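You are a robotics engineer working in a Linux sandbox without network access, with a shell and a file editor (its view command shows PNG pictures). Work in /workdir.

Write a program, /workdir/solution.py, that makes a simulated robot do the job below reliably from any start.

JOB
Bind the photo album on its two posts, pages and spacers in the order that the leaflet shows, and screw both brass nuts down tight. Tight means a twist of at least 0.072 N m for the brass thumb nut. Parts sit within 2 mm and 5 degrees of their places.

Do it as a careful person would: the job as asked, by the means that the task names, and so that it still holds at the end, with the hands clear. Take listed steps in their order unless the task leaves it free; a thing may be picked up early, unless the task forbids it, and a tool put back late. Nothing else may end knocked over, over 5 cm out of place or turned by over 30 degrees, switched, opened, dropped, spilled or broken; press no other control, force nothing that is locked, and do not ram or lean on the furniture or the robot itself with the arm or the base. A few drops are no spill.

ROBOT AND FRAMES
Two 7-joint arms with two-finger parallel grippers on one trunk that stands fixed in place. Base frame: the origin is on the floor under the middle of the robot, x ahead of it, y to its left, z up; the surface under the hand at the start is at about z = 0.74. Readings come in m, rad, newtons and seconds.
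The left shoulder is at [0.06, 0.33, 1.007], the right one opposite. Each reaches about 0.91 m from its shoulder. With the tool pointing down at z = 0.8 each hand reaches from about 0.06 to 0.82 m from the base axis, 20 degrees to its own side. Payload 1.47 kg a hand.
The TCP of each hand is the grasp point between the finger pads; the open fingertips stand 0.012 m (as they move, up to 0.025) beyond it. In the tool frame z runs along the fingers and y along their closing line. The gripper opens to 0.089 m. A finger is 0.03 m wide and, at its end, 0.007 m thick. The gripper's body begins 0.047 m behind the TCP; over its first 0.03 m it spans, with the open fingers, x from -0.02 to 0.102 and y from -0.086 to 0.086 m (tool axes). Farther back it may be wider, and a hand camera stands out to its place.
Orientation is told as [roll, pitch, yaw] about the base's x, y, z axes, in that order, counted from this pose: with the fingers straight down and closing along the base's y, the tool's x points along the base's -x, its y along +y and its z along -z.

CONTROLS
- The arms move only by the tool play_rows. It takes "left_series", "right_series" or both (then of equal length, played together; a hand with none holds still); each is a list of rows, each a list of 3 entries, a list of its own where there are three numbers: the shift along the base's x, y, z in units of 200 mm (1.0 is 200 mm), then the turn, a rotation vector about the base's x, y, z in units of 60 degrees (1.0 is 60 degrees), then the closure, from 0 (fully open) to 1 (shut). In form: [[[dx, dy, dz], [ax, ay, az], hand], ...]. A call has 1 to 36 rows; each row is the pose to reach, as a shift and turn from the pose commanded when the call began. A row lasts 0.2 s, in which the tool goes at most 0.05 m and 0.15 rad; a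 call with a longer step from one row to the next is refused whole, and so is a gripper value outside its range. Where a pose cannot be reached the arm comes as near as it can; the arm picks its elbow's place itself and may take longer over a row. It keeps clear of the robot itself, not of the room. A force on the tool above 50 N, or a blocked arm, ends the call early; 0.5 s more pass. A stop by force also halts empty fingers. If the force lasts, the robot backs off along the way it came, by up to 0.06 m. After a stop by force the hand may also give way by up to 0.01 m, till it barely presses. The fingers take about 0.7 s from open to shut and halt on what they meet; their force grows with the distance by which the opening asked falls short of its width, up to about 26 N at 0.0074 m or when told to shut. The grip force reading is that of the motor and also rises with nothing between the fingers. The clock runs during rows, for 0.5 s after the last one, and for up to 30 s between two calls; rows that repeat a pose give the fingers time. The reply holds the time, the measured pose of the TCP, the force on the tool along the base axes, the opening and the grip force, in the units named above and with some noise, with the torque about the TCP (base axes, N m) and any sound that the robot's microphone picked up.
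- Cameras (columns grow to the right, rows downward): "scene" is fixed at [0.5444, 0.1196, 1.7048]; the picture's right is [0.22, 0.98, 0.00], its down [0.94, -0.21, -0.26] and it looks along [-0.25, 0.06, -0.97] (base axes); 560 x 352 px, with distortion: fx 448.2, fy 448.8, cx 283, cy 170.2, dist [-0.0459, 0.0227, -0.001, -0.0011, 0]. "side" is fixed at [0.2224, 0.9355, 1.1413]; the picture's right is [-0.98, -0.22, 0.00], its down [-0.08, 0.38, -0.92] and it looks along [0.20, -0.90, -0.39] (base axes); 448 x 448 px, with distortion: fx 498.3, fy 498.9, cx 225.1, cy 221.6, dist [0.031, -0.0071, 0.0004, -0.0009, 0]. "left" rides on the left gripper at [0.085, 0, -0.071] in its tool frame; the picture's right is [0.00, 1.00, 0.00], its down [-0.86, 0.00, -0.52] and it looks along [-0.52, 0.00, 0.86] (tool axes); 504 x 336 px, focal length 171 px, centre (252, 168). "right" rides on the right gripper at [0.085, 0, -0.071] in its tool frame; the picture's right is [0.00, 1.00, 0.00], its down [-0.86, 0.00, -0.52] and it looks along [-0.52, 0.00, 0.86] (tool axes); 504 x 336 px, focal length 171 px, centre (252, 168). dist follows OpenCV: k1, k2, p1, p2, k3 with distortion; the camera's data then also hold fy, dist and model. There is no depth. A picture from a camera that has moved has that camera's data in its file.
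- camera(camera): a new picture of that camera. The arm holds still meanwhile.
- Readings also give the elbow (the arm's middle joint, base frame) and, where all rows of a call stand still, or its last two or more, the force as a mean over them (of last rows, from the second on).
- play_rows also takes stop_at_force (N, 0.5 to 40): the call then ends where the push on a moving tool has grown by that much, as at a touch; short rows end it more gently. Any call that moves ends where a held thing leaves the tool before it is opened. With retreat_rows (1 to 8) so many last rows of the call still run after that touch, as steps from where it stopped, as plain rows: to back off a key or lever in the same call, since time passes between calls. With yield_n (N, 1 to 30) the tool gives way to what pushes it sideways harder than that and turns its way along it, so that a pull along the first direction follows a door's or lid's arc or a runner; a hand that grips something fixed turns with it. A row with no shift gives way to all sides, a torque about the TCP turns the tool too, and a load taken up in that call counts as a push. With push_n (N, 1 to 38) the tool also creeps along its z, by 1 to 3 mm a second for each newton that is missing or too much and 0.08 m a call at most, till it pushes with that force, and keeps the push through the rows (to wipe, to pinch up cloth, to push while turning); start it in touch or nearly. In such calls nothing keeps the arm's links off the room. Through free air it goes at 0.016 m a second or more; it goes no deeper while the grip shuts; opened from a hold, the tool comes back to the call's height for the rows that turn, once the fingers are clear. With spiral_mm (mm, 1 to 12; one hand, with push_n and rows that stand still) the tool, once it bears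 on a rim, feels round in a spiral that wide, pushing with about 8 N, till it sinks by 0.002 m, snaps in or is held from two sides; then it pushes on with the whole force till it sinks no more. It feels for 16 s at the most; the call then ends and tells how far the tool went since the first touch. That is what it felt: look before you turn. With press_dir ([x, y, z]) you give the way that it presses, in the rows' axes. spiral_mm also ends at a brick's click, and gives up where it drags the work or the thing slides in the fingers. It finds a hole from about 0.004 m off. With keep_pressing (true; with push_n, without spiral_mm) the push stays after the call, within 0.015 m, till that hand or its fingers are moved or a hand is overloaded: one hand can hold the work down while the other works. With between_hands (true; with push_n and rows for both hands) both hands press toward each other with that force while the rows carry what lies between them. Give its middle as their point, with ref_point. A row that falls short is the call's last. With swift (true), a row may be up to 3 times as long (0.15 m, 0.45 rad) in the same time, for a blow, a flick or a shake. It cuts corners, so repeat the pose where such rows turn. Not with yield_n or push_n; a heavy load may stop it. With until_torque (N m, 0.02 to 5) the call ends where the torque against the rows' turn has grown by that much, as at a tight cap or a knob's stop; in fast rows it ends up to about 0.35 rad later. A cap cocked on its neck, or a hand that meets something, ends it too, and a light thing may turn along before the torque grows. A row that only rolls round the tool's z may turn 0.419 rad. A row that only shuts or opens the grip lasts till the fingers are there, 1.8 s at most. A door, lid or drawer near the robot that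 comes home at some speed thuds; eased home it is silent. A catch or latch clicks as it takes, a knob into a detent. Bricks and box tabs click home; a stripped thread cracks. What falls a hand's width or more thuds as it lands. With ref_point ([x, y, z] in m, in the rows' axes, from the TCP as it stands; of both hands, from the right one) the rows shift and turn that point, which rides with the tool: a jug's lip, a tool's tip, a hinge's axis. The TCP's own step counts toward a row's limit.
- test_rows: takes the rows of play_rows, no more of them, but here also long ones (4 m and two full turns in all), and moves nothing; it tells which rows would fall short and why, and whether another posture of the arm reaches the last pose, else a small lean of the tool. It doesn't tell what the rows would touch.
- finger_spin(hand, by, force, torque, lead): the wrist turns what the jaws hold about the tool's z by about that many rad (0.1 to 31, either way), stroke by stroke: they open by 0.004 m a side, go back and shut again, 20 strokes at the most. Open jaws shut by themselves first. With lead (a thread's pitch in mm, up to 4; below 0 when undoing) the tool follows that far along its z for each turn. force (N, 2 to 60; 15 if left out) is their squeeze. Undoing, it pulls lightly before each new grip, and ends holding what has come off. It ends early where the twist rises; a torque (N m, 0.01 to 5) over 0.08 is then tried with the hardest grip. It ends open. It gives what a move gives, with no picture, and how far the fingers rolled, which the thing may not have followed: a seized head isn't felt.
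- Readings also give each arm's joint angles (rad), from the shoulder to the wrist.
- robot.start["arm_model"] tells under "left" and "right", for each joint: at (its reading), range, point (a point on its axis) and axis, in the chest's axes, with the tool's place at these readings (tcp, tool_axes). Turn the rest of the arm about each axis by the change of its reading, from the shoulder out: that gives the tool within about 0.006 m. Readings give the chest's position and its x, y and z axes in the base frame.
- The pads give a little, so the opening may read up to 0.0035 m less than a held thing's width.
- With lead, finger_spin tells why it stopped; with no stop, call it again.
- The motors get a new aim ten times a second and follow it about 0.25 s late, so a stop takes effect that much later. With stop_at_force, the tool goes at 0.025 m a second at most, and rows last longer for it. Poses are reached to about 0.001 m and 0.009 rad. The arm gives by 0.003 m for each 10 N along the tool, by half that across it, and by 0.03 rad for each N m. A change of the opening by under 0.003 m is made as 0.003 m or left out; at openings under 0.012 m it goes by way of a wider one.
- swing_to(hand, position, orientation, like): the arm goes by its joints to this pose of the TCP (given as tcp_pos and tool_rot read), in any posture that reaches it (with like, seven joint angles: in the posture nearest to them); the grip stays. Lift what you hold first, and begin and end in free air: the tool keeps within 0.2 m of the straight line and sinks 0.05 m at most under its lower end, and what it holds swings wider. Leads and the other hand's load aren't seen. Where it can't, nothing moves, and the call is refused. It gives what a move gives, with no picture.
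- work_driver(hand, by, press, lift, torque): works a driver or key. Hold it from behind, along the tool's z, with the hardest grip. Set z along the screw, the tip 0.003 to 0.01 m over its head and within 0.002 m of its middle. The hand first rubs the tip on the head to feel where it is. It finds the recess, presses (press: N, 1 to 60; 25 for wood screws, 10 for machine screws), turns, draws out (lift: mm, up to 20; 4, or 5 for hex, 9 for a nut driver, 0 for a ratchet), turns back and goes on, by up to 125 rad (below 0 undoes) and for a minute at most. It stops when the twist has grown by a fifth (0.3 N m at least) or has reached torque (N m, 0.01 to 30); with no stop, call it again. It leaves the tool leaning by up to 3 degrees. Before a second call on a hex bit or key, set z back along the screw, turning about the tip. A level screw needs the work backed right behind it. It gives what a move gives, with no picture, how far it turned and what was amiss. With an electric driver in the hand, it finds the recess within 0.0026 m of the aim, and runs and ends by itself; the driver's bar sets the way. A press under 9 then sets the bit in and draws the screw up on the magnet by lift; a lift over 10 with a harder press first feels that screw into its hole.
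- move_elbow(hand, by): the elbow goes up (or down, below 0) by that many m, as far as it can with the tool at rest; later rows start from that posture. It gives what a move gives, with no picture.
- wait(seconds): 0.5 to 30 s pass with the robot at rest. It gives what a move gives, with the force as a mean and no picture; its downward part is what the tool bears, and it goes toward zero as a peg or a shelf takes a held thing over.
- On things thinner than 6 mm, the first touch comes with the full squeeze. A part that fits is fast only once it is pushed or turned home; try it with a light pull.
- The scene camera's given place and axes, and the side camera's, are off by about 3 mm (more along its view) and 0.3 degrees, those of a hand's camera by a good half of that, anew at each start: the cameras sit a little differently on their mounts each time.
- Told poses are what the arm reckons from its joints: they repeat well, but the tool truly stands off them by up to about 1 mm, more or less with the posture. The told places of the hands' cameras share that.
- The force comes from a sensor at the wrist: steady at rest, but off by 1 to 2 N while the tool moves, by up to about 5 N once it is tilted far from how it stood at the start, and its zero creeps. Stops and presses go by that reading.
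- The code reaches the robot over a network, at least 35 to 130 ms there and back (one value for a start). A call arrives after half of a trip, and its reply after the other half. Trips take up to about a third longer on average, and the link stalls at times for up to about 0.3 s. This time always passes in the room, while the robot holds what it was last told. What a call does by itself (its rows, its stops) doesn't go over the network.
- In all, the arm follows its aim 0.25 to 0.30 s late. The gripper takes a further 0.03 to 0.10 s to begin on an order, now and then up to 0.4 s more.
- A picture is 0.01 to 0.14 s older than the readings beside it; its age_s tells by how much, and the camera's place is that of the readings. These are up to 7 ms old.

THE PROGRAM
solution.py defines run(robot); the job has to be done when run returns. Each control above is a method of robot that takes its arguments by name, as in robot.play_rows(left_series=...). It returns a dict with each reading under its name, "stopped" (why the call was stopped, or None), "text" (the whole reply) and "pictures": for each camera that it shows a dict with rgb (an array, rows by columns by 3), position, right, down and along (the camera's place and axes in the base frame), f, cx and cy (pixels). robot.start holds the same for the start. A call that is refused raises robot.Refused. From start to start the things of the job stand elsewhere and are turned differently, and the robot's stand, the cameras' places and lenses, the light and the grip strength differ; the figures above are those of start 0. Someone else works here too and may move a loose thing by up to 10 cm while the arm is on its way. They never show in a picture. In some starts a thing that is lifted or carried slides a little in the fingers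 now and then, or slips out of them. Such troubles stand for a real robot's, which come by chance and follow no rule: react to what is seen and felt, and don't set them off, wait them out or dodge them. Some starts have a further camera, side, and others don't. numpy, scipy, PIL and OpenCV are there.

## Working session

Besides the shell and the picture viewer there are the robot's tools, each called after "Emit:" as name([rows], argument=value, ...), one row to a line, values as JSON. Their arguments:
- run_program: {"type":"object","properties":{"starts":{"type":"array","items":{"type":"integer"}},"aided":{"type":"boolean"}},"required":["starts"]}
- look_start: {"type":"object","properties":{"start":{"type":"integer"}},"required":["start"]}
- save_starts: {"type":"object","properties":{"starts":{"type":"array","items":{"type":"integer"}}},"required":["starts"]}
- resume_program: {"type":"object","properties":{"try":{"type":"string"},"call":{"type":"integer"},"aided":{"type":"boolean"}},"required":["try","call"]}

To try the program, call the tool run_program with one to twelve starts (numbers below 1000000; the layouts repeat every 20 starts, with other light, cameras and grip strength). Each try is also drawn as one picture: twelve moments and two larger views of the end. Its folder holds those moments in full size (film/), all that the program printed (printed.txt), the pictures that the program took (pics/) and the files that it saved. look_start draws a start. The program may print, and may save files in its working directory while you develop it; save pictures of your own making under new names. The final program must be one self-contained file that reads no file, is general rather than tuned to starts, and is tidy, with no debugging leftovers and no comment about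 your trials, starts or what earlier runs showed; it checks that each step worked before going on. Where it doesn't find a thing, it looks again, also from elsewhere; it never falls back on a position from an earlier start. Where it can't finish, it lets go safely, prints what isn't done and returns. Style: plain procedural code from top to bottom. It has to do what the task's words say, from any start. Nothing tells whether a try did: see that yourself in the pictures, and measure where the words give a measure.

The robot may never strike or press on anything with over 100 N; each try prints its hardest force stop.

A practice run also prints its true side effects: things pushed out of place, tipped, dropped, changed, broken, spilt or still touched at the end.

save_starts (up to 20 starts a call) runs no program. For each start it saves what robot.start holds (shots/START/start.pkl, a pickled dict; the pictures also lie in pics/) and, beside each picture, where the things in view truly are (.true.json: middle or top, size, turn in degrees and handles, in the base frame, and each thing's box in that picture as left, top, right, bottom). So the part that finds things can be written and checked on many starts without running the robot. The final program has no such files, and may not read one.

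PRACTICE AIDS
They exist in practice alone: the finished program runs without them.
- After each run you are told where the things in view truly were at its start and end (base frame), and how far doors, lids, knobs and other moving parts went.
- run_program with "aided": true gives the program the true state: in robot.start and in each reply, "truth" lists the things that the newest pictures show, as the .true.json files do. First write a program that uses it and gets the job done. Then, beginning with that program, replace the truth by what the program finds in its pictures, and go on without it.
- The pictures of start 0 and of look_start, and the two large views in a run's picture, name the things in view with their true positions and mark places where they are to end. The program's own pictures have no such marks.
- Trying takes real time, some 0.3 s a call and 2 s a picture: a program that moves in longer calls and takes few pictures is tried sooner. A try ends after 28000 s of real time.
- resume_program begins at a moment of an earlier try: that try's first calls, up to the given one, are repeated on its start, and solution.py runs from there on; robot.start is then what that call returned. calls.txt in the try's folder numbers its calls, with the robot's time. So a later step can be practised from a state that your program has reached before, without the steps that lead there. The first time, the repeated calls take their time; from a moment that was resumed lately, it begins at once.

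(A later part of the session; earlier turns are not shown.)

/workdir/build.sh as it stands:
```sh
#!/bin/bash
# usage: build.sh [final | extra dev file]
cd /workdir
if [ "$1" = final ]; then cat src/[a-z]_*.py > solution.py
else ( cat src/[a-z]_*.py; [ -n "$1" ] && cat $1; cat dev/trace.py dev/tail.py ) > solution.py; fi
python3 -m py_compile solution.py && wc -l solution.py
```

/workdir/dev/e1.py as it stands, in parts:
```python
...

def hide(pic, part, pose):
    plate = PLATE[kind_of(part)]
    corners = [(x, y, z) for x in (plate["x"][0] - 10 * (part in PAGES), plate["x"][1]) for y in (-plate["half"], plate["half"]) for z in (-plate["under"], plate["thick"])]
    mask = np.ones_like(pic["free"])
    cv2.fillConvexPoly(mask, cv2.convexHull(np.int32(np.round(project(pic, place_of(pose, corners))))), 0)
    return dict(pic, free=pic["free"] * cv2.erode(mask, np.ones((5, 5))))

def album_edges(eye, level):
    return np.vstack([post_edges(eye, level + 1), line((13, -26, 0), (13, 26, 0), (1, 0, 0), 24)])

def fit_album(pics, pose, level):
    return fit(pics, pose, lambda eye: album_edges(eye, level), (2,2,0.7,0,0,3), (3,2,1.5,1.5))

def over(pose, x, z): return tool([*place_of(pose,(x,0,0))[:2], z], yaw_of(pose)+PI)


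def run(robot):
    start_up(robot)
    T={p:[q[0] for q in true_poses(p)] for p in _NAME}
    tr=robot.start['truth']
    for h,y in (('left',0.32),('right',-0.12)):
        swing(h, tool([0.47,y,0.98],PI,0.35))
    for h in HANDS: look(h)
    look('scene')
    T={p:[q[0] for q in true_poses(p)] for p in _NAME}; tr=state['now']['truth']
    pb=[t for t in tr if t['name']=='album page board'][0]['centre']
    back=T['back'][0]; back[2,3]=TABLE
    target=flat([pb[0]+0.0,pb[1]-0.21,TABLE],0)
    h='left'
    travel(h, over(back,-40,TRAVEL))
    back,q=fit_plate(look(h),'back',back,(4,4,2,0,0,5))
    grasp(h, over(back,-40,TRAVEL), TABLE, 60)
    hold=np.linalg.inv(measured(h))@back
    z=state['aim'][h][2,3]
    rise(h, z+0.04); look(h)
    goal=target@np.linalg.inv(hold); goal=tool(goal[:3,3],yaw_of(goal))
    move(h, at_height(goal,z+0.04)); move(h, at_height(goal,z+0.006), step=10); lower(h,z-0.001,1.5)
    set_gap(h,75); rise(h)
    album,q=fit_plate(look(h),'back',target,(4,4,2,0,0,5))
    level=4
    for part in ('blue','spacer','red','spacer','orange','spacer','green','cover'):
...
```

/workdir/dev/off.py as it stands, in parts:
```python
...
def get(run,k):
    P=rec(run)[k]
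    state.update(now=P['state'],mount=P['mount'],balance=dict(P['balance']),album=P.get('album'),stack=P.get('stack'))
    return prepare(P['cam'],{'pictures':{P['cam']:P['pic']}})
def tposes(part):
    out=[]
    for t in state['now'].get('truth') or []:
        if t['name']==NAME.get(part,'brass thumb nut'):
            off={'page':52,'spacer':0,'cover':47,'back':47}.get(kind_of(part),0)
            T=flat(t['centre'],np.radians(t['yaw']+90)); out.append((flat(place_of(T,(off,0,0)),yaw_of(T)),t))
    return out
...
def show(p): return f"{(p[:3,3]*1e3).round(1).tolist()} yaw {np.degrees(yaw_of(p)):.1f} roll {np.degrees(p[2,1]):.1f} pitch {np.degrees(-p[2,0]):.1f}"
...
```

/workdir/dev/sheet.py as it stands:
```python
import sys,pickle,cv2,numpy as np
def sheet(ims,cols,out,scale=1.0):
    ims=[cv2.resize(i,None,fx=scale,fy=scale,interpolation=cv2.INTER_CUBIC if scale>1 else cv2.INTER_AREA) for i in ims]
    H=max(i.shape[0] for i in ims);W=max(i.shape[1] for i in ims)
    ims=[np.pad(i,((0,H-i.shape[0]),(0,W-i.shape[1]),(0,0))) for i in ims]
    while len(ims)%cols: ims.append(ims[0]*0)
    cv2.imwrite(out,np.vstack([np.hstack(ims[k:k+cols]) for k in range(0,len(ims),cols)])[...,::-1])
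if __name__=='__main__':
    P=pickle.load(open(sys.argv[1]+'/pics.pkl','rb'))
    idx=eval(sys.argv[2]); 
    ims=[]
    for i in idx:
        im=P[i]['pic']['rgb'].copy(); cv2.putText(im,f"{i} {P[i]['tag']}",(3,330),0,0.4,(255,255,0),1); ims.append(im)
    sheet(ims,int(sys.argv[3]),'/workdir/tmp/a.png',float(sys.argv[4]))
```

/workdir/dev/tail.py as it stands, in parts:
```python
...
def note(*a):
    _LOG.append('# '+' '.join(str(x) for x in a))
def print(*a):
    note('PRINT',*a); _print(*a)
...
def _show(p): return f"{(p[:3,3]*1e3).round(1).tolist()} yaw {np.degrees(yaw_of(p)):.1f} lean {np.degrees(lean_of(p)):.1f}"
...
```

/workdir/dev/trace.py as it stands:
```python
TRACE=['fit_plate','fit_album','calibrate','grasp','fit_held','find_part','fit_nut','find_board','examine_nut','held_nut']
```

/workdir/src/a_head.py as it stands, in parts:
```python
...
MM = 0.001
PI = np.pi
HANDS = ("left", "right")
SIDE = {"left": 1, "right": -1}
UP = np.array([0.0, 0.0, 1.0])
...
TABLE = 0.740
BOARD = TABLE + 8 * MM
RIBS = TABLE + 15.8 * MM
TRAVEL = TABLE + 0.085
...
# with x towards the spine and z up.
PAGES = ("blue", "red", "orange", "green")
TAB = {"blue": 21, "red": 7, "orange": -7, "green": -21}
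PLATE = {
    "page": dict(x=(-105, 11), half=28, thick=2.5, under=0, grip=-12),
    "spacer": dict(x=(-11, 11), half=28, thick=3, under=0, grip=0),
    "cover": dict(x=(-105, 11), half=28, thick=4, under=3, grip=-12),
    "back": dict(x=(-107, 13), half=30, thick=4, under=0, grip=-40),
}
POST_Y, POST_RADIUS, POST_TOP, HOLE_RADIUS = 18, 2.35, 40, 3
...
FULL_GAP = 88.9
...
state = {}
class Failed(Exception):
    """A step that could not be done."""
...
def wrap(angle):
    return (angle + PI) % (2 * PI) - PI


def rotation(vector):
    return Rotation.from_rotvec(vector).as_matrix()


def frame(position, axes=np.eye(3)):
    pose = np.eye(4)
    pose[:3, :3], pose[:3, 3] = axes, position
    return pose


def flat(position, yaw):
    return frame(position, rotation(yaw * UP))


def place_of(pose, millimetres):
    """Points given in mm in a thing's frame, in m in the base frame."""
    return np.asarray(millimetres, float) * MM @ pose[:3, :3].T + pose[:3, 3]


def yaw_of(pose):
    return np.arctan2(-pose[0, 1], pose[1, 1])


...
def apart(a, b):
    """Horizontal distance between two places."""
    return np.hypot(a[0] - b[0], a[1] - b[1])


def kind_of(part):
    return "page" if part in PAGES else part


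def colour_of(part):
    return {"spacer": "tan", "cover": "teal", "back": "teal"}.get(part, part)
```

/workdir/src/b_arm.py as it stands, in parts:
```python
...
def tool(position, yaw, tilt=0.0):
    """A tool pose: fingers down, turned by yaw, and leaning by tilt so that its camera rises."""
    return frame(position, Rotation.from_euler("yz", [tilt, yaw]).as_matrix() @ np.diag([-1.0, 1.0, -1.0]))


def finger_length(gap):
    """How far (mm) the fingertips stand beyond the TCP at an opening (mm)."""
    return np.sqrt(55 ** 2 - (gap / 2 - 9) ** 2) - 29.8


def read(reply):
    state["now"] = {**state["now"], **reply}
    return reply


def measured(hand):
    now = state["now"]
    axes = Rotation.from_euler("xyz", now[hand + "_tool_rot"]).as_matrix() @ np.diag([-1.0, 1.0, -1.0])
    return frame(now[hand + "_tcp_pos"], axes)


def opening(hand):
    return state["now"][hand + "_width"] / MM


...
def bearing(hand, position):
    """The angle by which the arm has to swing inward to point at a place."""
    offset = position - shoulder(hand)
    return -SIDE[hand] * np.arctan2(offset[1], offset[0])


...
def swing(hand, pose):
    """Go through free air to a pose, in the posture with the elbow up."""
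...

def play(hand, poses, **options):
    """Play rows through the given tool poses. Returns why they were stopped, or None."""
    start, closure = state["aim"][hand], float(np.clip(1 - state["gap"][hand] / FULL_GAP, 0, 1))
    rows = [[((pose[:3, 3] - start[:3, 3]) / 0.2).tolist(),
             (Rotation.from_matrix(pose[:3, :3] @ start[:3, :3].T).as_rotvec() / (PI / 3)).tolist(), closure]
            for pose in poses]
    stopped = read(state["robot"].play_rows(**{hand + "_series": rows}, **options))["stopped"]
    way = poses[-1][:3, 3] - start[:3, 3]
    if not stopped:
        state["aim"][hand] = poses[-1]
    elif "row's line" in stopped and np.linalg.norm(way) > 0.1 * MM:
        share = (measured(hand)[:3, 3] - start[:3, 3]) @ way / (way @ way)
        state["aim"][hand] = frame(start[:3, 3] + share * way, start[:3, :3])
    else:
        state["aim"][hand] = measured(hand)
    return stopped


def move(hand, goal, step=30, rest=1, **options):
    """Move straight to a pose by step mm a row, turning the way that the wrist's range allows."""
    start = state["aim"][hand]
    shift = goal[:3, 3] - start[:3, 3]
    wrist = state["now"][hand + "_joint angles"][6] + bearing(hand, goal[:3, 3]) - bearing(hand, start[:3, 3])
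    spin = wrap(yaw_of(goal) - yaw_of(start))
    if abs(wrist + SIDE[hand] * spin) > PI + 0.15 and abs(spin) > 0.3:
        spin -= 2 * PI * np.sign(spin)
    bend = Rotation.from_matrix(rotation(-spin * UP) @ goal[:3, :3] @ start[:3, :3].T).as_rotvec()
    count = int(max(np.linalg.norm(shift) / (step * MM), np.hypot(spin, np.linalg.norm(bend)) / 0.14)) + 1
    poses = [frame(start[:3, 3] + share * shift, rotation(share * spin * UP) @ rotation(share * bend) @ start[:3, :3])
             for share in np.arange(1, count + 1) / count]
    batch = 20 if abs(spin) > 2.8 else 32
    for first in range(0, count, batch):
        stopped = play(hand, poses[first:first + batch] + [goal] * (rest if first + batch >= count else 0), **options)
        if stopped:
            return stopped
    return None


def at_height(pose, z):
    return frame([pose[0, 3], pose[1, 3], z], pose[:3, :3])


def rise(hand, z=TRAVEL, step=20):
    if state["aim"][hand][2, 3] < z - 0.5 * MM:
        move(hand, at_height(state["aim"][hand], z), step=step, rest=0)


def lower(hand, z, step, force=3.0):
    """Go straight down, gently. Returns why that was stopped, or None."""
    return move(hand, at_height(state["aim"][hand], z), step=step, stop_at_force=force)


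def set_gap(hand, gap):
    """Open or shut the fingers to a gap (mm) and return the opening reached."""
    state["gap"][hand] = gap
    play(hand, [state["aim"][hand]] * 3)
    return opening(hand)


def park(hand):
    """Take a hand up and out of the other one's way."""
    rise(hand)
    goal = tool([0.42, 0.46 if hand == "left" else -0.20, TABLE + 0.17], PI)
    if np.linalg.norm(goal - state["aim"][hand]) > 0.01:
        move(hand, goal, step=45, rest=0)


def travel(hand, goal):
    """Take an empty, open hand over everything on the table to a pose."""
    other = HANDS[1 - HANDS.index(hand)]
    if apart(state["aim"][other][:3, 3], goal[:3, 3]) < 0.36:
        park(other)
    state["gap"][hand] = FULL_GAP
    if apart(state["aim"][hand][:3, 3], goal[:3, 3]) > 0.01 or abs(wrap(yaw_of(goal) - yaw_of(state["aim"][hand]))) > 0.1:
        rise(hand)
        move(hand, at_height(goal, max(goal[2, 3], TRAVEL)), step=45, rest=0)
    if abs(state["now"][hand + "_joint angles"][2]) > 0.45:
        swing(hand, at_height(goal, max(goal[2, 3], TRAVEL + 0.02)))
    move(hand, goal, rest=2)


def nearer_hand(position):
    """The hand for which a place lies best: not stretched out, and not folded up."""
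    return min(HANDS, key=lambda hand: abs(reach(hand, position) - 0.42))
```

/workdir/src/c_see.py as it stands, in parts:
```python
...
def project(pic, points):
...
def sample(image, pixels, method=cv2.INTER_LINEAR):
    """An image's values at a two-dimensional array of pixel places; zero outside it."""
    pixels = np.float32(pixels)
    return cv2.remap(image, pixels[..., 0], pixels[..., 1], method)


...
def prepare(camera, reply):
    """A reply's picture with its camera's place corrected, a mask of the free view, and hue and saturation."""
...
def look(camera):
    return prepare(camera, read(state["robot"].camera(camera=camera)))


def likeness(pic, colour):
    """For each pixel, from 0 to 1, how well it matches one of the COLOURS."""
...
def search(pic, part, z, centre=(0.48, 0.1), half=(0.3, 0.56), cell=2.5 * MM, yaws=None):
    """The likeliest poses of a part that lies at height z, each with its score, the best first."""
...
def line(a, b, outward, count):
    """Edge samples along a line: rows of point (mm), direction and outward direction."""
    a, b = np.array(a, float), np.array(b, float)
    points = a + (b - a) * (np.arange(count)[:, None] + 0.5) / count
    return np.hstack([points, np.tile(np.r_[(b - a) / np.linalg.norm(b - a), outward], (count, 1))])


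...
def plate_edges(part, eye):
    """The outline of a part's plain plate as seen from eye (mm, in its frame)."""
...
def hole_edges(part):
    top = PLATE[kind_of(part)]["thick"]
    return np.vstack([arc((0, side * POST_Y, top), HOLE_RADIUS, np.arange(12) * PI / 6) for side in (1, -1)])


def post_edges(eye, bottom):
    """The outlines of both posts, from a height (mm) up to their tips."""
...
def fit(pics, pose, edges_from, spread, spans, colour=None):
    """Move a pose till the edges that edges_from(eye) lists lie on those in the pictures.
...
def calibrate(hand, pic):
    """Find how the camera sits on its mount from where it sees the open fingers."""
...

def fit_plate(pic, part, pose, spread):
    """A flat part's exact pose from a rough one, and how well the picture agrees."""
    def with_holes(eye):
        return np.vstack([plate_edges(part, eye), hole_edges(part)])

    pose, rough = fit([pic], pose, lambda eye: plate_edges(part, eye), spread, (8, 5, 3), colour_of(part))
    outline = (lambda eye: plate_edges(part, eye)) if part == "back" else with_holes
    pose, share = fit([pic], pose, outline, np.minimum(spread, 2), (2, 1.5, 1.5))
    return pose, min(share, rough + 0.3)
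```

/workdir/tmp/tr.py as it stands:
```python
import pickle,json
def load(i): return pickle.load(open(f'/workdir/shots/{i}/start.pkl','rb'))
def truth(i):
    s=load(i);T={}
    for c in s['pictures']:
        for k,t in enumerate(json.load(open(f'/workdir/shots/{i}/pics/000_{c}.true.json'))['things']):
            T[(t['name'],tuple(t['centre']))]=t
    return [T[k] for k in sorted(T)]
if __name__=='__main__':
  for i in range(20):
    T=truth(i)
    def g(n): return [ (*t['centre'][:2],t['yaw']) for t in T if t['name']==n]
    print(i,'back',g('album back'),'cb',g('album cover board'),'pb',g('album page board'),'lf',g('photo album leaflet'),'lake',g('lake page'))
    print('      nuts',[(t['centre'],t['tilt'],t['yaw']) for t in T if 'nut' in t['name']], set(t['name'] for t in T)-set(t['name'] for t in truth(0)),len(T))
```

View /workdir/tmp/a.png

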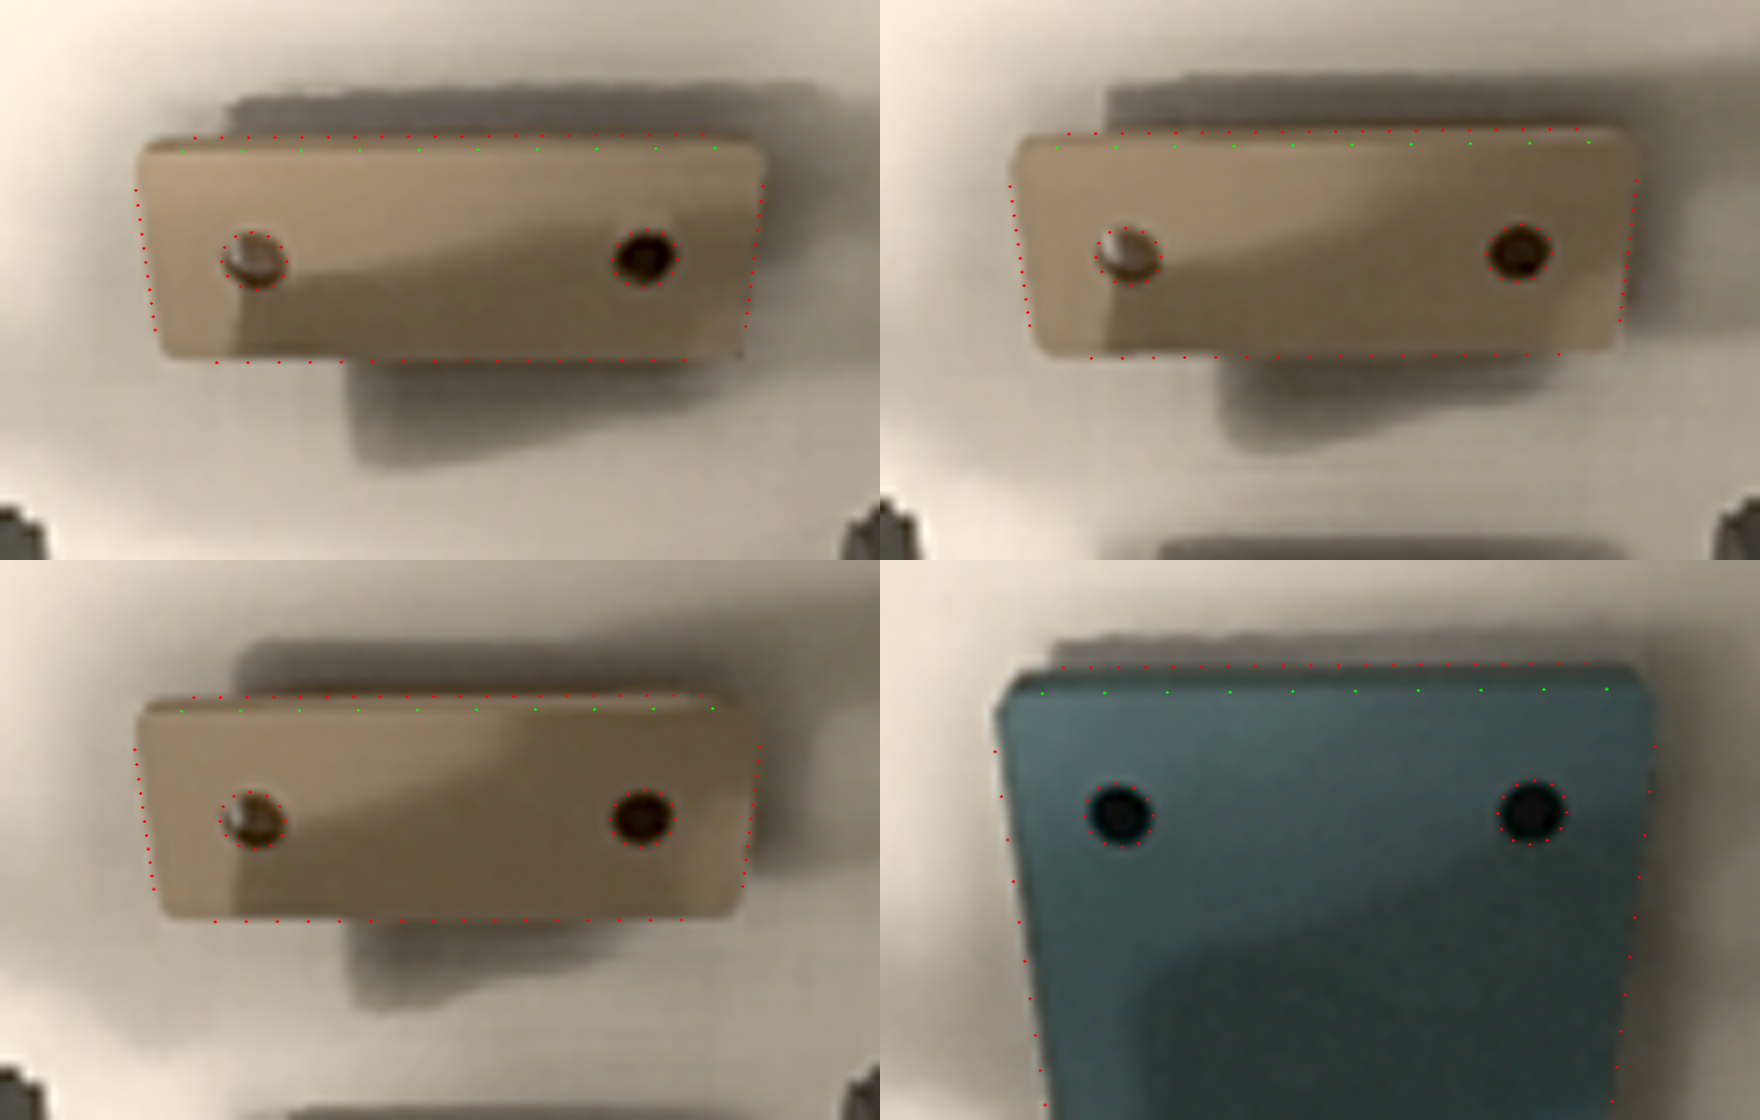

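```bash
cd /workdir && python3 - <<'EOF'
import pickle,numpy as np
s=pickle.load(open('shots/0/start.pkl','rb'))
print(s['arm_model']['left']['range'],s['arm_model']['right']['range'])
import sys; sys.path.insert(0,'tmp')
from tr import truth
print([t for t in truth(0) if 'leaflet' in t['name'] or 'nut' in t['name'] or 'cover' in t['name']])
EOF
grep -h "STOP" runs/009_start2/log.txt | head -3 | sed 's/.*STOP//' ; grep -h -A3 "held thing" runs/009_start2/log.txt | cut -c1-400 | head
cat > tmp/z.py <<'EOF'
exec(open('/workdir/dev/off.py').read())
for gam in (1,1.6,2.2):
  print('gamma',gam)
  for run,part,ks in (('010_start4','cover',(29,)),('010_start4','spacer',(17,)),('010_start4','spacer',(21,)),('010_start4','spacer',(24,)),('009_start4','back',(3,)),('009_start4','back',(5,)),('009_start2','back',(3,)),('009_start2','blue',(6,)),('009_start2','spacer',(12,))):
    pic=get(run,ks[0]); pic['image']=np.float32(150*(pic['image']/150)**gam)
    T=min(tposes(part),key=lambda q: apart(q[0][:3,3],pic['tool'][:3,3]+[0.025,0,0]))[0]; T[2,3]=RIBS if part!='back' else TABLE
    p,q=fit_plate(pic,part,T,(4,4,2,0,0,5)); print('  ',part,show(np.linalg.inv(T)@p),round(q,2))
EOF
python3 tmp/z.py
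```

```text
[[-3.05433, 3.05433], [-2.02458, 2.05949], [-3.05433, 3.05433], [-0.05236, 3.15905], [-3.05433, 3.05433], [-1.65806, 3.10669], [-3.05433, 3.05433]] [[-3.05433, 3.05433], [-2.02458, 2.05949], [-3.05433, 3.05433], [-0.05236, 3.15905], [-3.05433, 3.05433], [-1.65806, 3.10669], [-3.05433, 3.05433]]
[{'name': 'album cover', 'centre': [0.435, -0.09, 0.756], 'size': [0.056, 0.116, 0.007], 'yaw': -90.0, 'tilt': 0, 'foot_top_z': [0.753, 0.76], 'box': [203, 192, 259, 206]}, {'name': 'album cover board', 'centre': [0.39, -0.035, 0.748], 'size': [0.25, 0.28, 0.016], 'yaw': -90.0, 'tilt': 0, 'foot_top_z': [0.74, 0.756], 'box': [165, 190, 317, 248]}, {'name': 'brass thumb nut', 'centre': [0.304, -0.053, 0.754], 'size': [0.015, 0.015, 0.013], 'yaw': -146.0, 'tilt': 0, 'foot_top_z': [0.748, 0.761], 'box': [285, 207, 292, 215]}, {'name': 'brass thumb nut', 'centre': [0.484, 0.099, 0.746], 'size': [0.015, 0.015, 0.013], 'yaw': -150.0, 'tilt': 0, 'foot_top_z': [0.74, 0.753], 'box': [183, 231, 190, 240]}, {'name': 'photo album leaflet', 'centre': [0.675, 0.189, 0.873], 'size': [0.42, 0.193, 0.265], 'yaw': -97.0, 'tilt': 0, 'foot_top_z': [0.74, 1.005], 'box': [-4, 84, 170, 320]}]
:stopped in row 9 (left hand): the force on the tool changed by as much as was asked; the commanded pose now lies on the row's line, as far along as the tool got
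:stopped in row 12 (left hand): the held thing left the tool; the commanded pose is now the measured one
:stopped in row 2 (left hand): the force on the tool changed by as much as was asked; the commanded pose now lies on the row's line, as far along as the tool got
17 t26.8 play_rows move  L p[466.6, 127.6, 801.9] r[0.005, 0.003, -2.596] F[-0.6, -0.3, 0.0] T[0.05, -0.08, 0.0] w52.5 g0.0 j3=0.65 j7=1.21 STOP:stopped in row 12 (left hand): the held thing left the tool; the commanded pose is now the measured one
18 t28.4 play_rows move  L p[450.1, 124.9, 768.4] r[0.002, 0.0, -3.136] F[0.1, 0.0, 0.9] T[0.02, -0.08, -0.02] w52.5 g0.0 j3=0.68 j7=0.79
19 t29.4 play_rows move<lower {'stop_at_force': 3.0} L p[449.8, 124.9, 768.4] r[0.002, 0.0, -3.135] F[-0.4, 0.1, 0.3] T[0.01, -0.05, 0.0] w52.5 g0.1 j3=0.68 j7=0.79 STOP:stopped in row 2 (left hand): the force on the tool changed by as much as was asked; the commanded pose now lies on the row's line, as far along as the tool got
20 t31.0 play_rows set_gap  L p[449.8, 124.9, 768.4] r[0.002, 0.0, -3.135] F[-0.4, 0.0, 0.1] T[0.0, -0.05, 0.0] w75.6 g0.1 j3=0.67 j7=0.79
--
109 t149.2 play_rows move<lower {'stop_at_force': 3.0} R p[489.7, 124.4, 799.2] r[-0.005, -0.005, -2.993] F[-0.1, 0.0, 0.0] T[0.0, -0.01, 0.0] w48.1 g0.0 j3=0.12 j7=0.71 STOP:stopped in row 6 (right hand): the held thing left the tool; the commanded pose is now the measured one
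# PRINT spacer (0, 0) stopped depth 0.1 [-0.1, 0.0, 0.0] [ 0.27 -0.25]
110 t149.2 camera look {'camera': 'right'} PIC28
111 t150.1 play_rows move<rise  R p[489.6, 124.1, 803.3] r[-0.005, -0.005, -2.993] F[-0.3, 0.0, -0.2] T[0.01, -0.03, 0.01] w48.3 g0.0 j3=0.12 j7=0.71
gamma 1
   cover [-2.9, 0.5, -1.9] yaw 0.4 roll -0.0 pitch -0.0 0.78
   spacer [-0.3, -0.4, -0.1] yaw 0.1 roll 0.0 pitch -0.0 0.91
   spacer [1.5, -0.8, 2.8] yaw 0.6 roll -0.0 pitch 0.0 0.8
   spacer [0.9, -1.0, 1.9] yaw 0.3 roll -0.0 pitch 0.0 0.77
   back [-0.8, -0.8, 1.5] yaw -0.2 roll 0.0 pitch 0.0 1.0
   back [0.5, -1.2, 1.8] yaw 0.2 roll -0.0 pitch 0.0 0.97
   back [-0.1, 0.5, 1.4] yaw -0.2 roll -0.0 pitch 0.0 1.0
   blue [-0.2, -0.5, -0.1] yaw 0.1 roll 0.0 pitch -0.0 0.99
   spacer [1.8, -0.3, 0.5] yaw -0.3 roll -0.0 pitch 0.0 0.74
gamma 1.6
   cover [-2.9, 0.7, -1.9] yaw 0.4 roll -0.0 pitch -0.0 0.73
   spacer [-0.1, -0.4, -0.0] yaw 0.2 roll -0.0 pitch 0.0 0.85
   spacer [1.7, -0.8, 3.0] yaw 0.7 roll -0.0 pitch 0.0 0.77
   spacer [0.9, -0.9, 1.8] yaw 0.2 roll -0.0 pitch 0.0 0.76
   back [-0.8, -0.8, 1.5] yaw -0.2 roll 0.0 pitch 0.0 1.0
   back [0.4, -1.2, 1.8] yaw 0.2 roll -0.0 pitch 0.0 0.95
   back [-0.1, 0.5, 1.5] yaw -0.2 roll -0.0 pitch 0.0 1.0
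   blue [-0.2, -0.4, -0.0] yaw 0.1 roll 0.0 pitch -0.0 0.99
   spacer [1.4, -0.1, -0.0] yaw -0.2 roll -0.0 pitch 0.0 0.87
gamma 2.2
   cover [-3.1, 0.9, -2.0] yaw 0.4 roll -0.0 pitch 0.0 0.6
   spacer [-0.0, -0.4, 0.1] yaw 0.2 roll -0.0 pitch 0.0 0.76
   spacer [2.0, -0.8, 3.3] yaw 0.8 roll -0.0 pitch 0.0 0.71
   spacer [0.2, -0.5, 0.3] yaw 0.2 roll -0.0 pitch 0.0 0.85
   back [-0.8, -0.8, 1.5] yaw -0.2 roll 0.0 pitch 0.0 1.0
   back [0.4, -1.1, 1.7] yaw 0.2 roll -0.0 pitch 0.0 0.91
   back [-0.0, 0.5, 1.5] yaw -0.2 roll -0.0 pitch 0.0 1.0
   blue [-0.1, -0.4, 0.0] yaw 0.1 roll 0.0 pitch -0.0 0.96
   spacer [1.3, 0.0, -0.0] yaw -0.1 roll -0.0 pitch 0.0 0.87
```

```bash
cd /workdir && python3 - <<'EOF'
s=open('src/a_head.py').read()
s=s.replace('"page": dict(x=(-105, 11), half=28, thick=2.5,','"page": dict(x=(-105, 11), half=28, thick=2.4,').replace('half=30, thick=4, under=0, grip=-40','half=30, thick=5.6, under=0, grip=0')
s=s.replace('''PAGES = ("blue", "red", "orange", "green")
''','''PAGES = ("blue", "red", "orange", "green")
ORDER = ("blue", "spacer", "red", "spacer", "orange", "spacer", "green", "cover")
''')
open('src/a_head.py','w').write(s)

s=open('src/b_arm.py').read()
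a=s.index('def play('); b=s.index('def at_height(')
s=s[:a]+'''def play(hand, poses, **options):
    """Play rows through the given tool poses. Tells whether they ended at a stop that was asked for."""
    start, closure = state["aim"][hand], float(np.clip(1 - state["gap"][hand] / FULL_GAP, 0, 1))
    rows = [[((pose[:3, 3] - start[:3, 3]) / 0.2).tolist(),
             (Rotation.from_matrix(pose[:3, :3] @ start[:3, :3].T).as_rotvec() / (PI / 3)).tolist(), closure]
            for pose in poses]
    stopped = read(state["robot"].play_rows(**{hand + "_series": rows}, **options))["stopped"]
    way, at = poses[-1][:3, 3] - start[:3, 3], measured(hand)
    if stopped and "row's line" in stopped and np.linalg.norm(way) > 0.1 * MM:
        share = (at[:3, 3] - start[:3, 3]) @ way / (way @ way)
        state["aim"][hand] = frame(start[:3, 3] + share * way, start[:3, :3])
        return True
    if stopped or np.linalg.norm(at[:3, 3] - poses[-1][:3, 3]) > 8 * MM:
        state["aim"][hand] = at
        raise Failed(stopped or "the %s arm fell short" % hand)
    state["aim"][hand] = poses[-1]
    return False


def move(hand, goal, step=30, rest=1, **options):
    """Move straight to a pose by step mm a row, turning the way that the wrist's range allows."""
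    start = state["aim"][hand]
    shift = goal[:3, 3] - start[:3, 3]
    wrist = state["now"][hand + "_joint angles"][6] + bearing(hand, goal[:3, 3]) - bearing(hand, start[:3, 3])
    spin = wrap(yaw_of(goal) - yaw_of(start))
    if abs(wrist + SIDE[hand] * spin) > PI and abs(spin) > 0.3:
        spin -= 2 * PI * np.sign(spin)
    bend = Rotation.from_matrix(rotation(-spin * UP) @ goal[:3, :3] @ start[:3, :3].T).as_rotvec()
    count = int(max(np.linalg.norm(shift) / (step * MM), np.hypot(spin, np.linalg.norm(bend)) / 0.14)) + 1
    poses = [frame(start[:3, 3] + share * shift, rotation(share * spin * UP) @ rotation(share * bend) @ start[:3, :3])
             for share in np.arange(1, count + 1) / count]
    batch = 20 if abs(spin) > 2.8 else 32
    return any(play(hand, poses[first:first + batch] + [goal] * rest * (first + batch >= count), **options)
               for first in range(0, count, batch))


'''+s[b:]
s=s.replace('"""Go straight down, gently. Returns why that was stopped, or None."""','"""Go straight down, gently. Tells whether something was touched."""')
s=s.replace('tool([0.42, 0.46 if hand == "left" else -0.20, TABLE + 0.17], PI)','tool([0.40, 0.50 if hand == "left" else -0.30, TABLE + 0.17], PI)')
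a=s.index('def travel('); b=s.index('def nearer_hand(')
s=s[:a]+'''def make_room(hand, position):
    other = HANDS[1 - HANDS.index(hand)]
    if apart(state["aim"][other][:3, 3], position) < 0.38:
        park(other)


def travel(hand, goal):
    """Take an empty hand over everything on the table to a pose, and open it."""
    make_room(hand, goal[:3, 3])
    rise(hand)
    state["gap"][hand] = FULL_GAP
    above = at_height(goal, max(goal[2, 3], TRAVEL))
    move(hand, above, step=45, rest=2 * (goal[2, 3] >= TRAVEL))
    if abs(state["now"][hand + "_joint angles"][2]) > 0.5:
        rise(hand, TRAVEL + 0.05)
        swing(hand, state["aim"][hand])
    if state["aim"][hand][2, 3] != goal[2, 3]:
        move(hand, goal, rest=2)


def carry(hand, goal, height, step=25):
    """Take a held thing up to a height of the tool, across, and down to a pose."""
    rise(hand, height, step=10)
    make_room(hand, goal[:3, 3])
    move(hand, at_height(goal, max(height, goal[2, 3])), step=step, rest=2)
    if goal[2, 3] < height:
        move(hand, goal, step=10, rest=2)


def grasp(hand, goal, width, slack=10, floor=None):
    """Come down with the fingers slack mm wider than a thing, and shut them on it at the goal pose.

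    Where the fingertips are to end at a floor, they feel for it first.
    """
    growth = (finger_length(width) - finger_length(width + slack)) * MM
    state["gap"][hand] = width + slack
    move(hand, at_height(goal, state["aim"][hand][2, 3]), rest=0)
    move(hand, at_height(goal, goal[2, 3] + 0.012), step=15)
    touched = lower(hand, goal[2, 3] - (growth + 2 * MM) * bool(floor), 2)
    z = measured(hand)[2, 3] + growth + 0.6 * MM if touched else goal[2, 3]
    if z > goal[2, 3] + 3 * MM:
        raise Failed("the fingers came down on something")
    if touched or floor:
        move(hand, at_height(goal, z))
    set_gap(hand, width + 3)
    if abs(set_gap(hand, width - 8) - width + 1) > 3:
        raise Failed("the fingers missed what they were to take")


def let_go(hand, slack=10):
    set_gap(hand, min(opening(hand) + slack, FULL_GAP))
    rise(hand, max(TRAVEL, state["aim"][hand][2, 3] + 0.02), step=12)


'''+s[b:]
open('src/b_arm.py','w').write(s)

s=open('src/c_see.py').read()
s=s[:s.index('def fit_plate(')]+'''def hide(pic, part, pose):
    """A picture in which what a flat part covers no longer counts as in view."""
    plate = PLATE[kind_of(part)]
    corners = [(x, y, z) for x in plate["x"] for y in (-plate["half"], plate["half"])
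               for z in (-plate["under"], plate["thick"])]
    mask = np.ones_like(pic["free"])
    cv2.fillConvexPoly(mask, cv2.convexHull(np.int32(np.round(project(pic, place_of(pose, corners))))), 0)
    return dict(pic, free=pic["free"] * cv2.erode(mask, np.ones((5, 5))))


def part_edges(part, eye):
    if part == "back":
        return np.vstack([plate_edges(part, eye), post_edges(eye, 12)])
    return np.vstack([plate_edges(part, eye), hole_edges(part)])


def fit_plate(pics, part, pose, spread):
    """A flat part's exact pose from a rough one, and how well the pictures agree."""
    pose, rough = fit(pics, pose, lambda eye: plate_edges(part, eye), spread, (8, 5, 3), colour_of(part))
    fits = [fit(pics, pose @ frame([shift * MM, 0, 0]), lambda eye: part_edges(part, eye), np.minimum(spread, 2),
                (2.5, 1.5, 1.5)) for shift in (0, -1.5, 1.5)]
    pose, share = max(fits, key=lambda result: result[1])
    return pose, min(share, rough + 0.3)


def fit_held(pic, part, hold, spread):
    """A held part's pose in the tool's frame, and how well the picture agrees. The pads centre and square it."""
    squared = frame([hold[0, 3], 0, hold[2, 3]], rotation([0, np.arcsin(hold[2, 0]) * -1, 0]) @ np.diag([1.0, -1.0, -1.0]))
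    fits = [fit([pic], pic["tool"] @ squared @ frame([0, 0, drop * MM], rotation([roll, 0, 0])),
                lambda eye: part_edges(part, eye), (spread, 0.2, 1.5 + spread, 3, 2, 0.3), (4, 2.5, 1.5, 1.5))
            for drop, roll in ((0, 0), (0, 0.07), (0, -0.07), (-2.5, 0), (2.5, 0))]
    pose, share = max(fits, key=lambda result: result[1])
    return np.linalg.inv(pic["tool"]) @ pose, share


def stack_height(parts):
    """The height (mm) of the album with these parts on its back."""
    return sum(PLATE[kind_of(part)]["thick"] + PLATE[kind_of(part)]["under"] for part in ["back", *parts])


def fit_album(pics, pose):
    """The album's exact pose, from its posts and the back's end, and how well the pictures agree."""
    def edges(eye):
        return np.vstack([post_edges(eye, stack_height(state["stack"]) + 1),
                          line((13, -26, 0), (13, 26, 0), (1, 0, 0), 24)])

    start = flat([pose[0, 3], pose[1, 3], TABLE], yaw_of(pose))
    return max((fit(pics, start @ frame([shift * MM, 0, 0]), edges, (2, 2, 0.5, 0, 0, 3), (4, 2.5, 1.5, 1.5))
                for shift in (0, -1.5, 1.5)), key=lambda result: result[1])


'''
open('src/c_see.py','w').write(s)
EOF
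cat > src/d_find.py <<'EOF'
# ---------------------------------------------------------------- looking for the flat parts

def over(pose, x, z=TRAVEL):
    """The tool above a point x mm along a part, closing across it, with its camera on the spine's side."""
    return tool([*place_of(pose, (x, 0, 0))[:2], z], yaw_of(pose) + PI)


def reversed_pose(part, pose):
    return pose @ flat([sum(PLATE[kind_of(part)]["x"]) * MM, 0, 0], PI)


def shows_posts(pic, pose):
    """From 0 to 1, how much brass there is where an album at this pose has the tops of its posts."""
    points = [[(0, side * POST_Y, z) for z in np.linspace(POST_TOP - 6, POST_TOP, 4)] for side in (1, -1)]
    pixels = project(pic, place_of(flat([*pose[:2, 3], TABLE], yaw_of(pose)), points))
    return sample(cv2.dilate(likeness(pic, "brass"), np.ones((3, 3))), pixels).mean()


def survey(shift=0.0):
    """Pictures of the whole work place, from both hands and from above."""
    for hand, y in (("left", 0.32), ("right", -0.12)):
        rise(hand)
        state["gap"][hand] = FULL_GAP
        swing(hand, tool([0.44 + shift, y, TABLE + 0.24], PI, 0.3))
        set_gap(hand, FULL_GAP)
    state["survey"] = [look(hand) for hand in HANDS] + [look("scene")]


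def candidates(part, z):
    """Rough poses of a part in the survey's pictures, the likeliest first."""
    hits = [(score - 0.15 * (pic["camera"] == "scene"), pose)
            for pic in state["survey"] for score, pose in search(pic, part, z)]
    merged = []
    for score, pose in sorted(hits, key=lambda hit: -hit[0]):
        twin = [entry for entry in merged if apart(entry[1][:3, 3], pose[:3, 3]) < 0.016]
        if twin:
            twin[0][0] += 0.3 * score
        else:
            merged.append([score, pose])
    return [pose for score, pose in sorted(merged, key=lambda entry: -entry[0]) if score > 0.45]


def is_bound(pose):
    return bool(state["stack"]) and apart(pose[:3, 3], state["album"][:3, 3]) < 0.008


def centre_on(hand, part, rough, bound=False):
    """Bring the camera over the holes or posts of a part that is near a rough pose.

    Returns the picture and the part's pose in it, or None if no such part is in view.
    """
    for _ in range(4):
        travel(hand, over(rough, -60, TRAVEL + 0.015))
        pic = look(hand)
        hits = search(pic, part, rough[2, 3], rough[:3, 3], (0.13, 0.13), 2 * MM)
        hits = [(score - 2 * apart(pose[:3, 3], rough[:3, 3]), pose) for score, hit in hits if score > 0.5
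                for pose in ([hit, reversed_pose(part, hit)] if part in ("spacer", "back") else [hit])
                if bound or not (part == "spacer" and is_bound(pose))]
        if not hits:
            return None
        if part == "back":
            pose = max(hits, key=lambda hit: hit[0] + shows_posts(pic, hit[1]))[1]
        else:
            pose = max(hits, key=lambda hit: hit[0] + 0.02 * np.cos(yaw_of(hit[1]) - yaw_of(rough)))[1]
        if apart(pose[:3, 3], rough[:3, 3]) < 0.015 and abs(wrap(yaw_of(pose) - yaw_of(rough))) < 0.25:
            return pic, pose
        rough = pose
    return None


def find_part(hand, part, rough):
    """The exact pose of a loose part, from two close pictures; None if it is not near the rough pose."""
    found = centre_on(hand, part, rough)
    if not found:
        return None
    above, pose = found
    pose, _ = fit_plate([above], part, pose, (4, 4, 0, 0, 0, 5))
    move(hand, over(pose, -25, TRAVEL - 0.005), rest=2)
    pics, eye = [above, look(hand)], above["position"]
    starts = [frame(eye + (pose[:3, 3] - eye) * (z - eye[2]) / (pose[2, 3] - eye[2]), pose[:3, :3])
              for z in ((TABLE,) if part == "back" else (RIBS, BOARD, TABLE))]
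    pose, share = max((fit_plate(pics, part, start, (3, 3, 2, 1, 1, 4)) for start in starts), key=lambda result: result[1])
    return pose if share > 0.6 else None


def locate(part):
    """Find a loose part exactly. Returns the hand that is over it, and its pose."""
    for shift in (None, 0.0, -0.08, 0.05):
        if shift is not None:
            survey(shift)
        places = [state["lost"].pop(part)] if part in state["lost"] else []
        places += [pose for pose in candidates(part, TABLE if part == "back" else RIBS)
                   if not any(apart(pose[:3, 3], gone[:3, 3]) < 0.015 for gone in state["taken"] if shift is None)
                   and not (part == "spacer" and is_bound(pose))]
        for rough in places[:3]:
            if part == "spacer" and np.cos(yaw_of(rough)) < 0:
                rough = reversed_pose(part, rough)
            hand = nearer_hand(rough[:3, 3])
            pose = find_part(hand, part, rough)
            if pose is not None:
                return hand, pose
    raise Failed("it was not found")


EOF
cat > src/e_stack.py <<'EOF'
# ---------------------------------------------------------------- stacking

def move_album(hand, album, goal):
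    """Take the album by its two posts, and set it down at another pose."""
    width = 2 * (POST_Y + POST_RADIUS)
    tips = TABLE + max(stack_height(state["stack"]) + 1.5, 15) * MM
    grasp(hand, over(album, 0, tips + finger_length(width) * MM), width + 0.5, 12)
    z = state["aim"][hand][2, 3]
    carry(hand, over(goal, 0, z + 0.006), z + 0.026)
    lower(hand, z - 0.002, 1.5)
    let_go(hand)


def pick_part(hand, part, pose):
    """Take a flat part by its edges. Returns its pose in the tool's frame."""
    grip = PLATE[kind_of(part)]["grip"]
    underside = place_of(pose, (grip, 0, 0))[2]
    floor = BOARD if underside > BOARD - 2.5 * MM else TABLE
    tips = max(underside - 3.5 * MM, floor + 0.6 * MM)
    grasp(hand, over(pose, grip, tips + finger_length(56) * MM), 56, floor=tips < floor + 2 * MM)
    hold, _ = fit_held(look(hand), part, np.linalg.inv(measured(hand)) @ pose, 0.5)
    return hold


def thread_on(hand, part, hold):
    """Carry a held part to the album, lower its holes over the posts and let it go."""
    under = PLATE[kind_of(part)]["under"]

    def holding_at(x, y, z):
        return state["album"] @ frame(np.array([x, y, z + under]) * MM) @ np.linalg.inv(hold)

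    for attempt, (x, y) in enumerate(((0, 0), (0.9, 0), (-0.9, 0), (0, 0), (0, 0.9), (0, -0.9), (1.8, 0), (-1.8, 0))):
        if attempt % 3 == 0:
            view = holding_at(-40, 0, POST_TOP + 9)
            carry(hand, view, view[2, 3])
            pic = look(hand)
            hold, _ = fit_held(pic, part, hold, 0.5 + attempt / 3)
            album, share = fit_album([hide(pic, part, pic["tool"] @ hold)], state["album"])
            if share < 0.5:
                raise Failed("the album is not where it was")
            state["album"] = album
        above = holding_at(x, y, POST_TOP + 4)
        move(hand, above, step=12)
        if not lower(hand, above[2, 3] - 0.010, 1.2):
            lower(hand, holding_at(0, 0, stack_height(state["stack"]) + 3)[2, 3], 2.5)
            let_go(hand)
            return
        rise(hand, above[2, 3] + 0.002, step=3)
    raise Failed("the holes did not go over the posts")


def is_seated(hand, part):
    """Whether a part lies flat on the stack with the posts through its holes."""
    seat = state["album"] @ frame([0, 0, (stack_height(state["stack"]) + PLATE[kind_of(part)]["under"]) * MM])
    pics = []
    for x in (-10, -55):
        travel(hand, over(seat, x, TRAVEL + 0.005))
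        pics.append(look(hand))
    pose, share = fit(pics, seat, lambda eye: plate_edges(part, eye), (2, 2, 3, 2, 2, 3), (5, 3, 2), colour_of(part))
    offset = np.linalg.inv(seat) @ pose
    note('seated', part, _show(offset), share, [shows_posts(pic, seat) for pic in pics])
    return share > 0.4 and np.abs(offset[:3, 3]).max() < 3 * MM and abs(yaw_of(offset)) < 0.07


def add_part(part):
    hand, pose = locate(part)
    hold = pick_part(hand, part, pose)
    state["taken"].append(pose)
    thread_on(hand, part, hold)
    if not is_seated(hand, part):
        print(part, "NOT seated")
    state["stack"].append(part)


EOF
cat > dev/ehead.py <<'EOF'

def start_up(robot):
    start=robot.start
    state.update(robot=robot, now=start, model=start["arm_model"], mount={}, balance={}, stack=[], lost={}, taken=[], gap={h:FULL_GAP for h in HANDS})
    state["aim"]={h:measured(h) for h in HANDS}
    for h in HANDS: calibrate(h, prepare(h,start))
EOF
cat dev/ehead.py > dev/e1.py; cat >> dev/e1.py <<'EOF'

def run(robot):
    start_up(robot)
    survey()
    tr=state['now']['truth']
    pb=[t for t in tr if t['name']=='album page board'][0]['centre']
    g=pb[1]-0.21
    target=flat([min(pb[0],0.06+np.sqrt(0.67**2-(g+0.33)**2)),g,TABLE],0)
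    hand,back=locate('back')
    move_album(hand,back,target)
    state['album']=find_part(hand,'back',target)
    for part in ORDER: add_part(part)
    park('left'); park('right'); look('scene')
EOF
sed -i "s/TRACE=\[/TRACE=['locate','is_seated','thread_on','centre_on',/; s/'fit_plate',//" dev/trace.py
./build.sh dev/e1.py
```

```text
913 solution.py
```

Emit:
run_program(starts=[4,1], aided=true)

```text
start 4: the program ran to its end; ended at 302 s after 213 calls; force stops 0; side effects: none; picture: runs/011_start4/film.png
truly, at the start (base frame, m): album back middle [0.567, 0.129, 0.76], turned -54.0 degrees; lake page middle [0.603, 0.28, 0.759], turned -90.0 degrees; spacer strip middle [0.644, -0.026, 0.757], turned -91.0 degrees; poppies page middle [0.467, 0.39, 0.759], turned -90.0 degrees; spacer strip middle [0.589, -0.026, 0.757], turned -91.0 degrees; sunset page middle [0.603, 0.39, 0.759], turned -90.0 degrees; spacer strip middle [0.534, -0.025, 0.757], turned -91.0 degrees; daisies page middle [0.467, 0.28, 0.759], turned -90.0 degrees; album cover middle [0.598, -0.141, 0.756], turned -91.0 degrees; brass thumb nut middle [0.403, -0.121, 0.747], turned -81.0 degrees; brass thumb nut middle [0.475, -0.07, 0.754], turned -179.0 degrees; album cover board middle [0.554, -0.086, 0.748], turned -91.0 degrees; album page board middle [0.54, 0.335, 0.748], turned -90.0 degrees; cardboard base middle [0.55, -0.3, 0.745], turned 95.0 degrees; photo album leaflet middle [0.855, 0.218, 0.873], turned -103.0 degrees
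truly, at the end (base frame, m): album back middle [0.494, 0.125, 0.76], turned -90.0 degrees; lake page middle [0.49, 0.125, 0.749], turned -90.0 degrees; spacer strip middle [0.542, 0.125, 0.761], turned -90.0 degrees; poppies page middle [0.49, 0.124, 0.754], turned -90.0 degrees; spacer strip middle [0.541, 0.125, 0.75], turned -90.0 degrees; sunset page middle [0.489, 0.126, 0.76], turned -90.0 degrees; spacer strip middle [0.542, 0.124, 0.755], turned -90.0 degrees; daisies page middle [0.489, 0.125, 0.765], turned -90.0 degrees; album cover middle [0.495, 0.126, 0.768], turned -91.0 degrees; brass thumb nut middle [0.403, -0.121, 0.747], turned -81.0 degrees; brass thumb nut middle [0.475, -0.07, 0.754], turned -179.0 degrees; cardboard base middle [0.55, -0.3, 0.745], turned 95.0 degrees; album page board middle [0.54, 0.335, 0.748], turned -90.0 degrees; album cover board middle [0.554, -0.086, 0.748], turned -91.0 degrees
blue NOT seated
clock 302 cpu 16 pics 56

start 1: the program ran to its end; ended at 347 s after 231 calls; force stops 0; side effects: none; picture: runs/011_start1/film.png
truly, at the start (base frame, m): album back middle [0.465, 0.07, 0.76], turned 167.0 degrees; lake page middle [0.503, 0.23, 0.759], turned -90.0 degrees; spacer strip middle [0.535, -0.077, 0.757], turned -90.0 degrees; poppies page middle [0.367, 0.34, 0.759], turned -90.0 degrees; spacer strip middle [0.48, -0.077, 0.757], turned -90.0 degrees; sunset page middle [0.503, 0.34, 0.759], turned -90.0 degrees; spacer strip middle [0.425, -0.077, 0.757], turned -90.0 degrees; daisies page middle [0.367, 0.23, 0.759], turned -90.0 degrees; album cover middle [0.491, -0.192, 0.756], turned -90.0 degrees; brass thumb nut middle [0.337, -0.159, 0.754], turned 176.0 degrees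; brass thumb nut middle [0.372, -0.239, 0.754], turned 34.0 degrees; cardboard base middle [0.426, -0.345, 0.745], turned 91.0 degrees; album page board middle [0.44, 0.285, 0.748], turned -90.0 degrees; album cover board middle [0.446, -0.137, 0.748], turned -90.0 degrees; photo album leaflet middle [0.744, 0.009, 0.873], turned -99.0 degrees
truly, at the end (base frame, m): album back middle [0.396, 0.075, 0.76], turned -91.0 degrees; lake page middle [0.391, 0.075, 0.749], turned -90.0 degrees; spacer strip middle [0.443, 0.075, 0.761], turned -90.0 degrees; poppies page middle [0.391, 0.075, 0.754], turned -91.0 degrees; spacer strip middle [0.443, 0.075, 0.755], turned -91.0 degrees; sunset page middle [0.391, 0.075, 0.76], turned -91.0 degrees; spacer strip middle [0.443, 0.075, 0.75], turned -90.0 degrees; daisies page middle [0.392, 0.075, 0.765], turned -91.0 degrees; album cover middle [0.396, 0.076, 0.768], turned -91.0 degrees; brass thumb nut middle [0.337, -0.159, 0.754], turned 176.0 degrees; brass thumb nut middle [0.372, -0.239, 0.754], turned 34.0 degrees; cardboard base middle [0.426, -0.345, 0.745], turned 91.0 degrees; album cover board middle [0.446, -0.137, 0.748], turned -90.0 degrees; album page board middle [0.44, 0.285, 0.748], turned -90.0 degrees
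blue NOT seated
red NOT seated
spacer NOT seated
clock 347 cpu 17 pics 57
```

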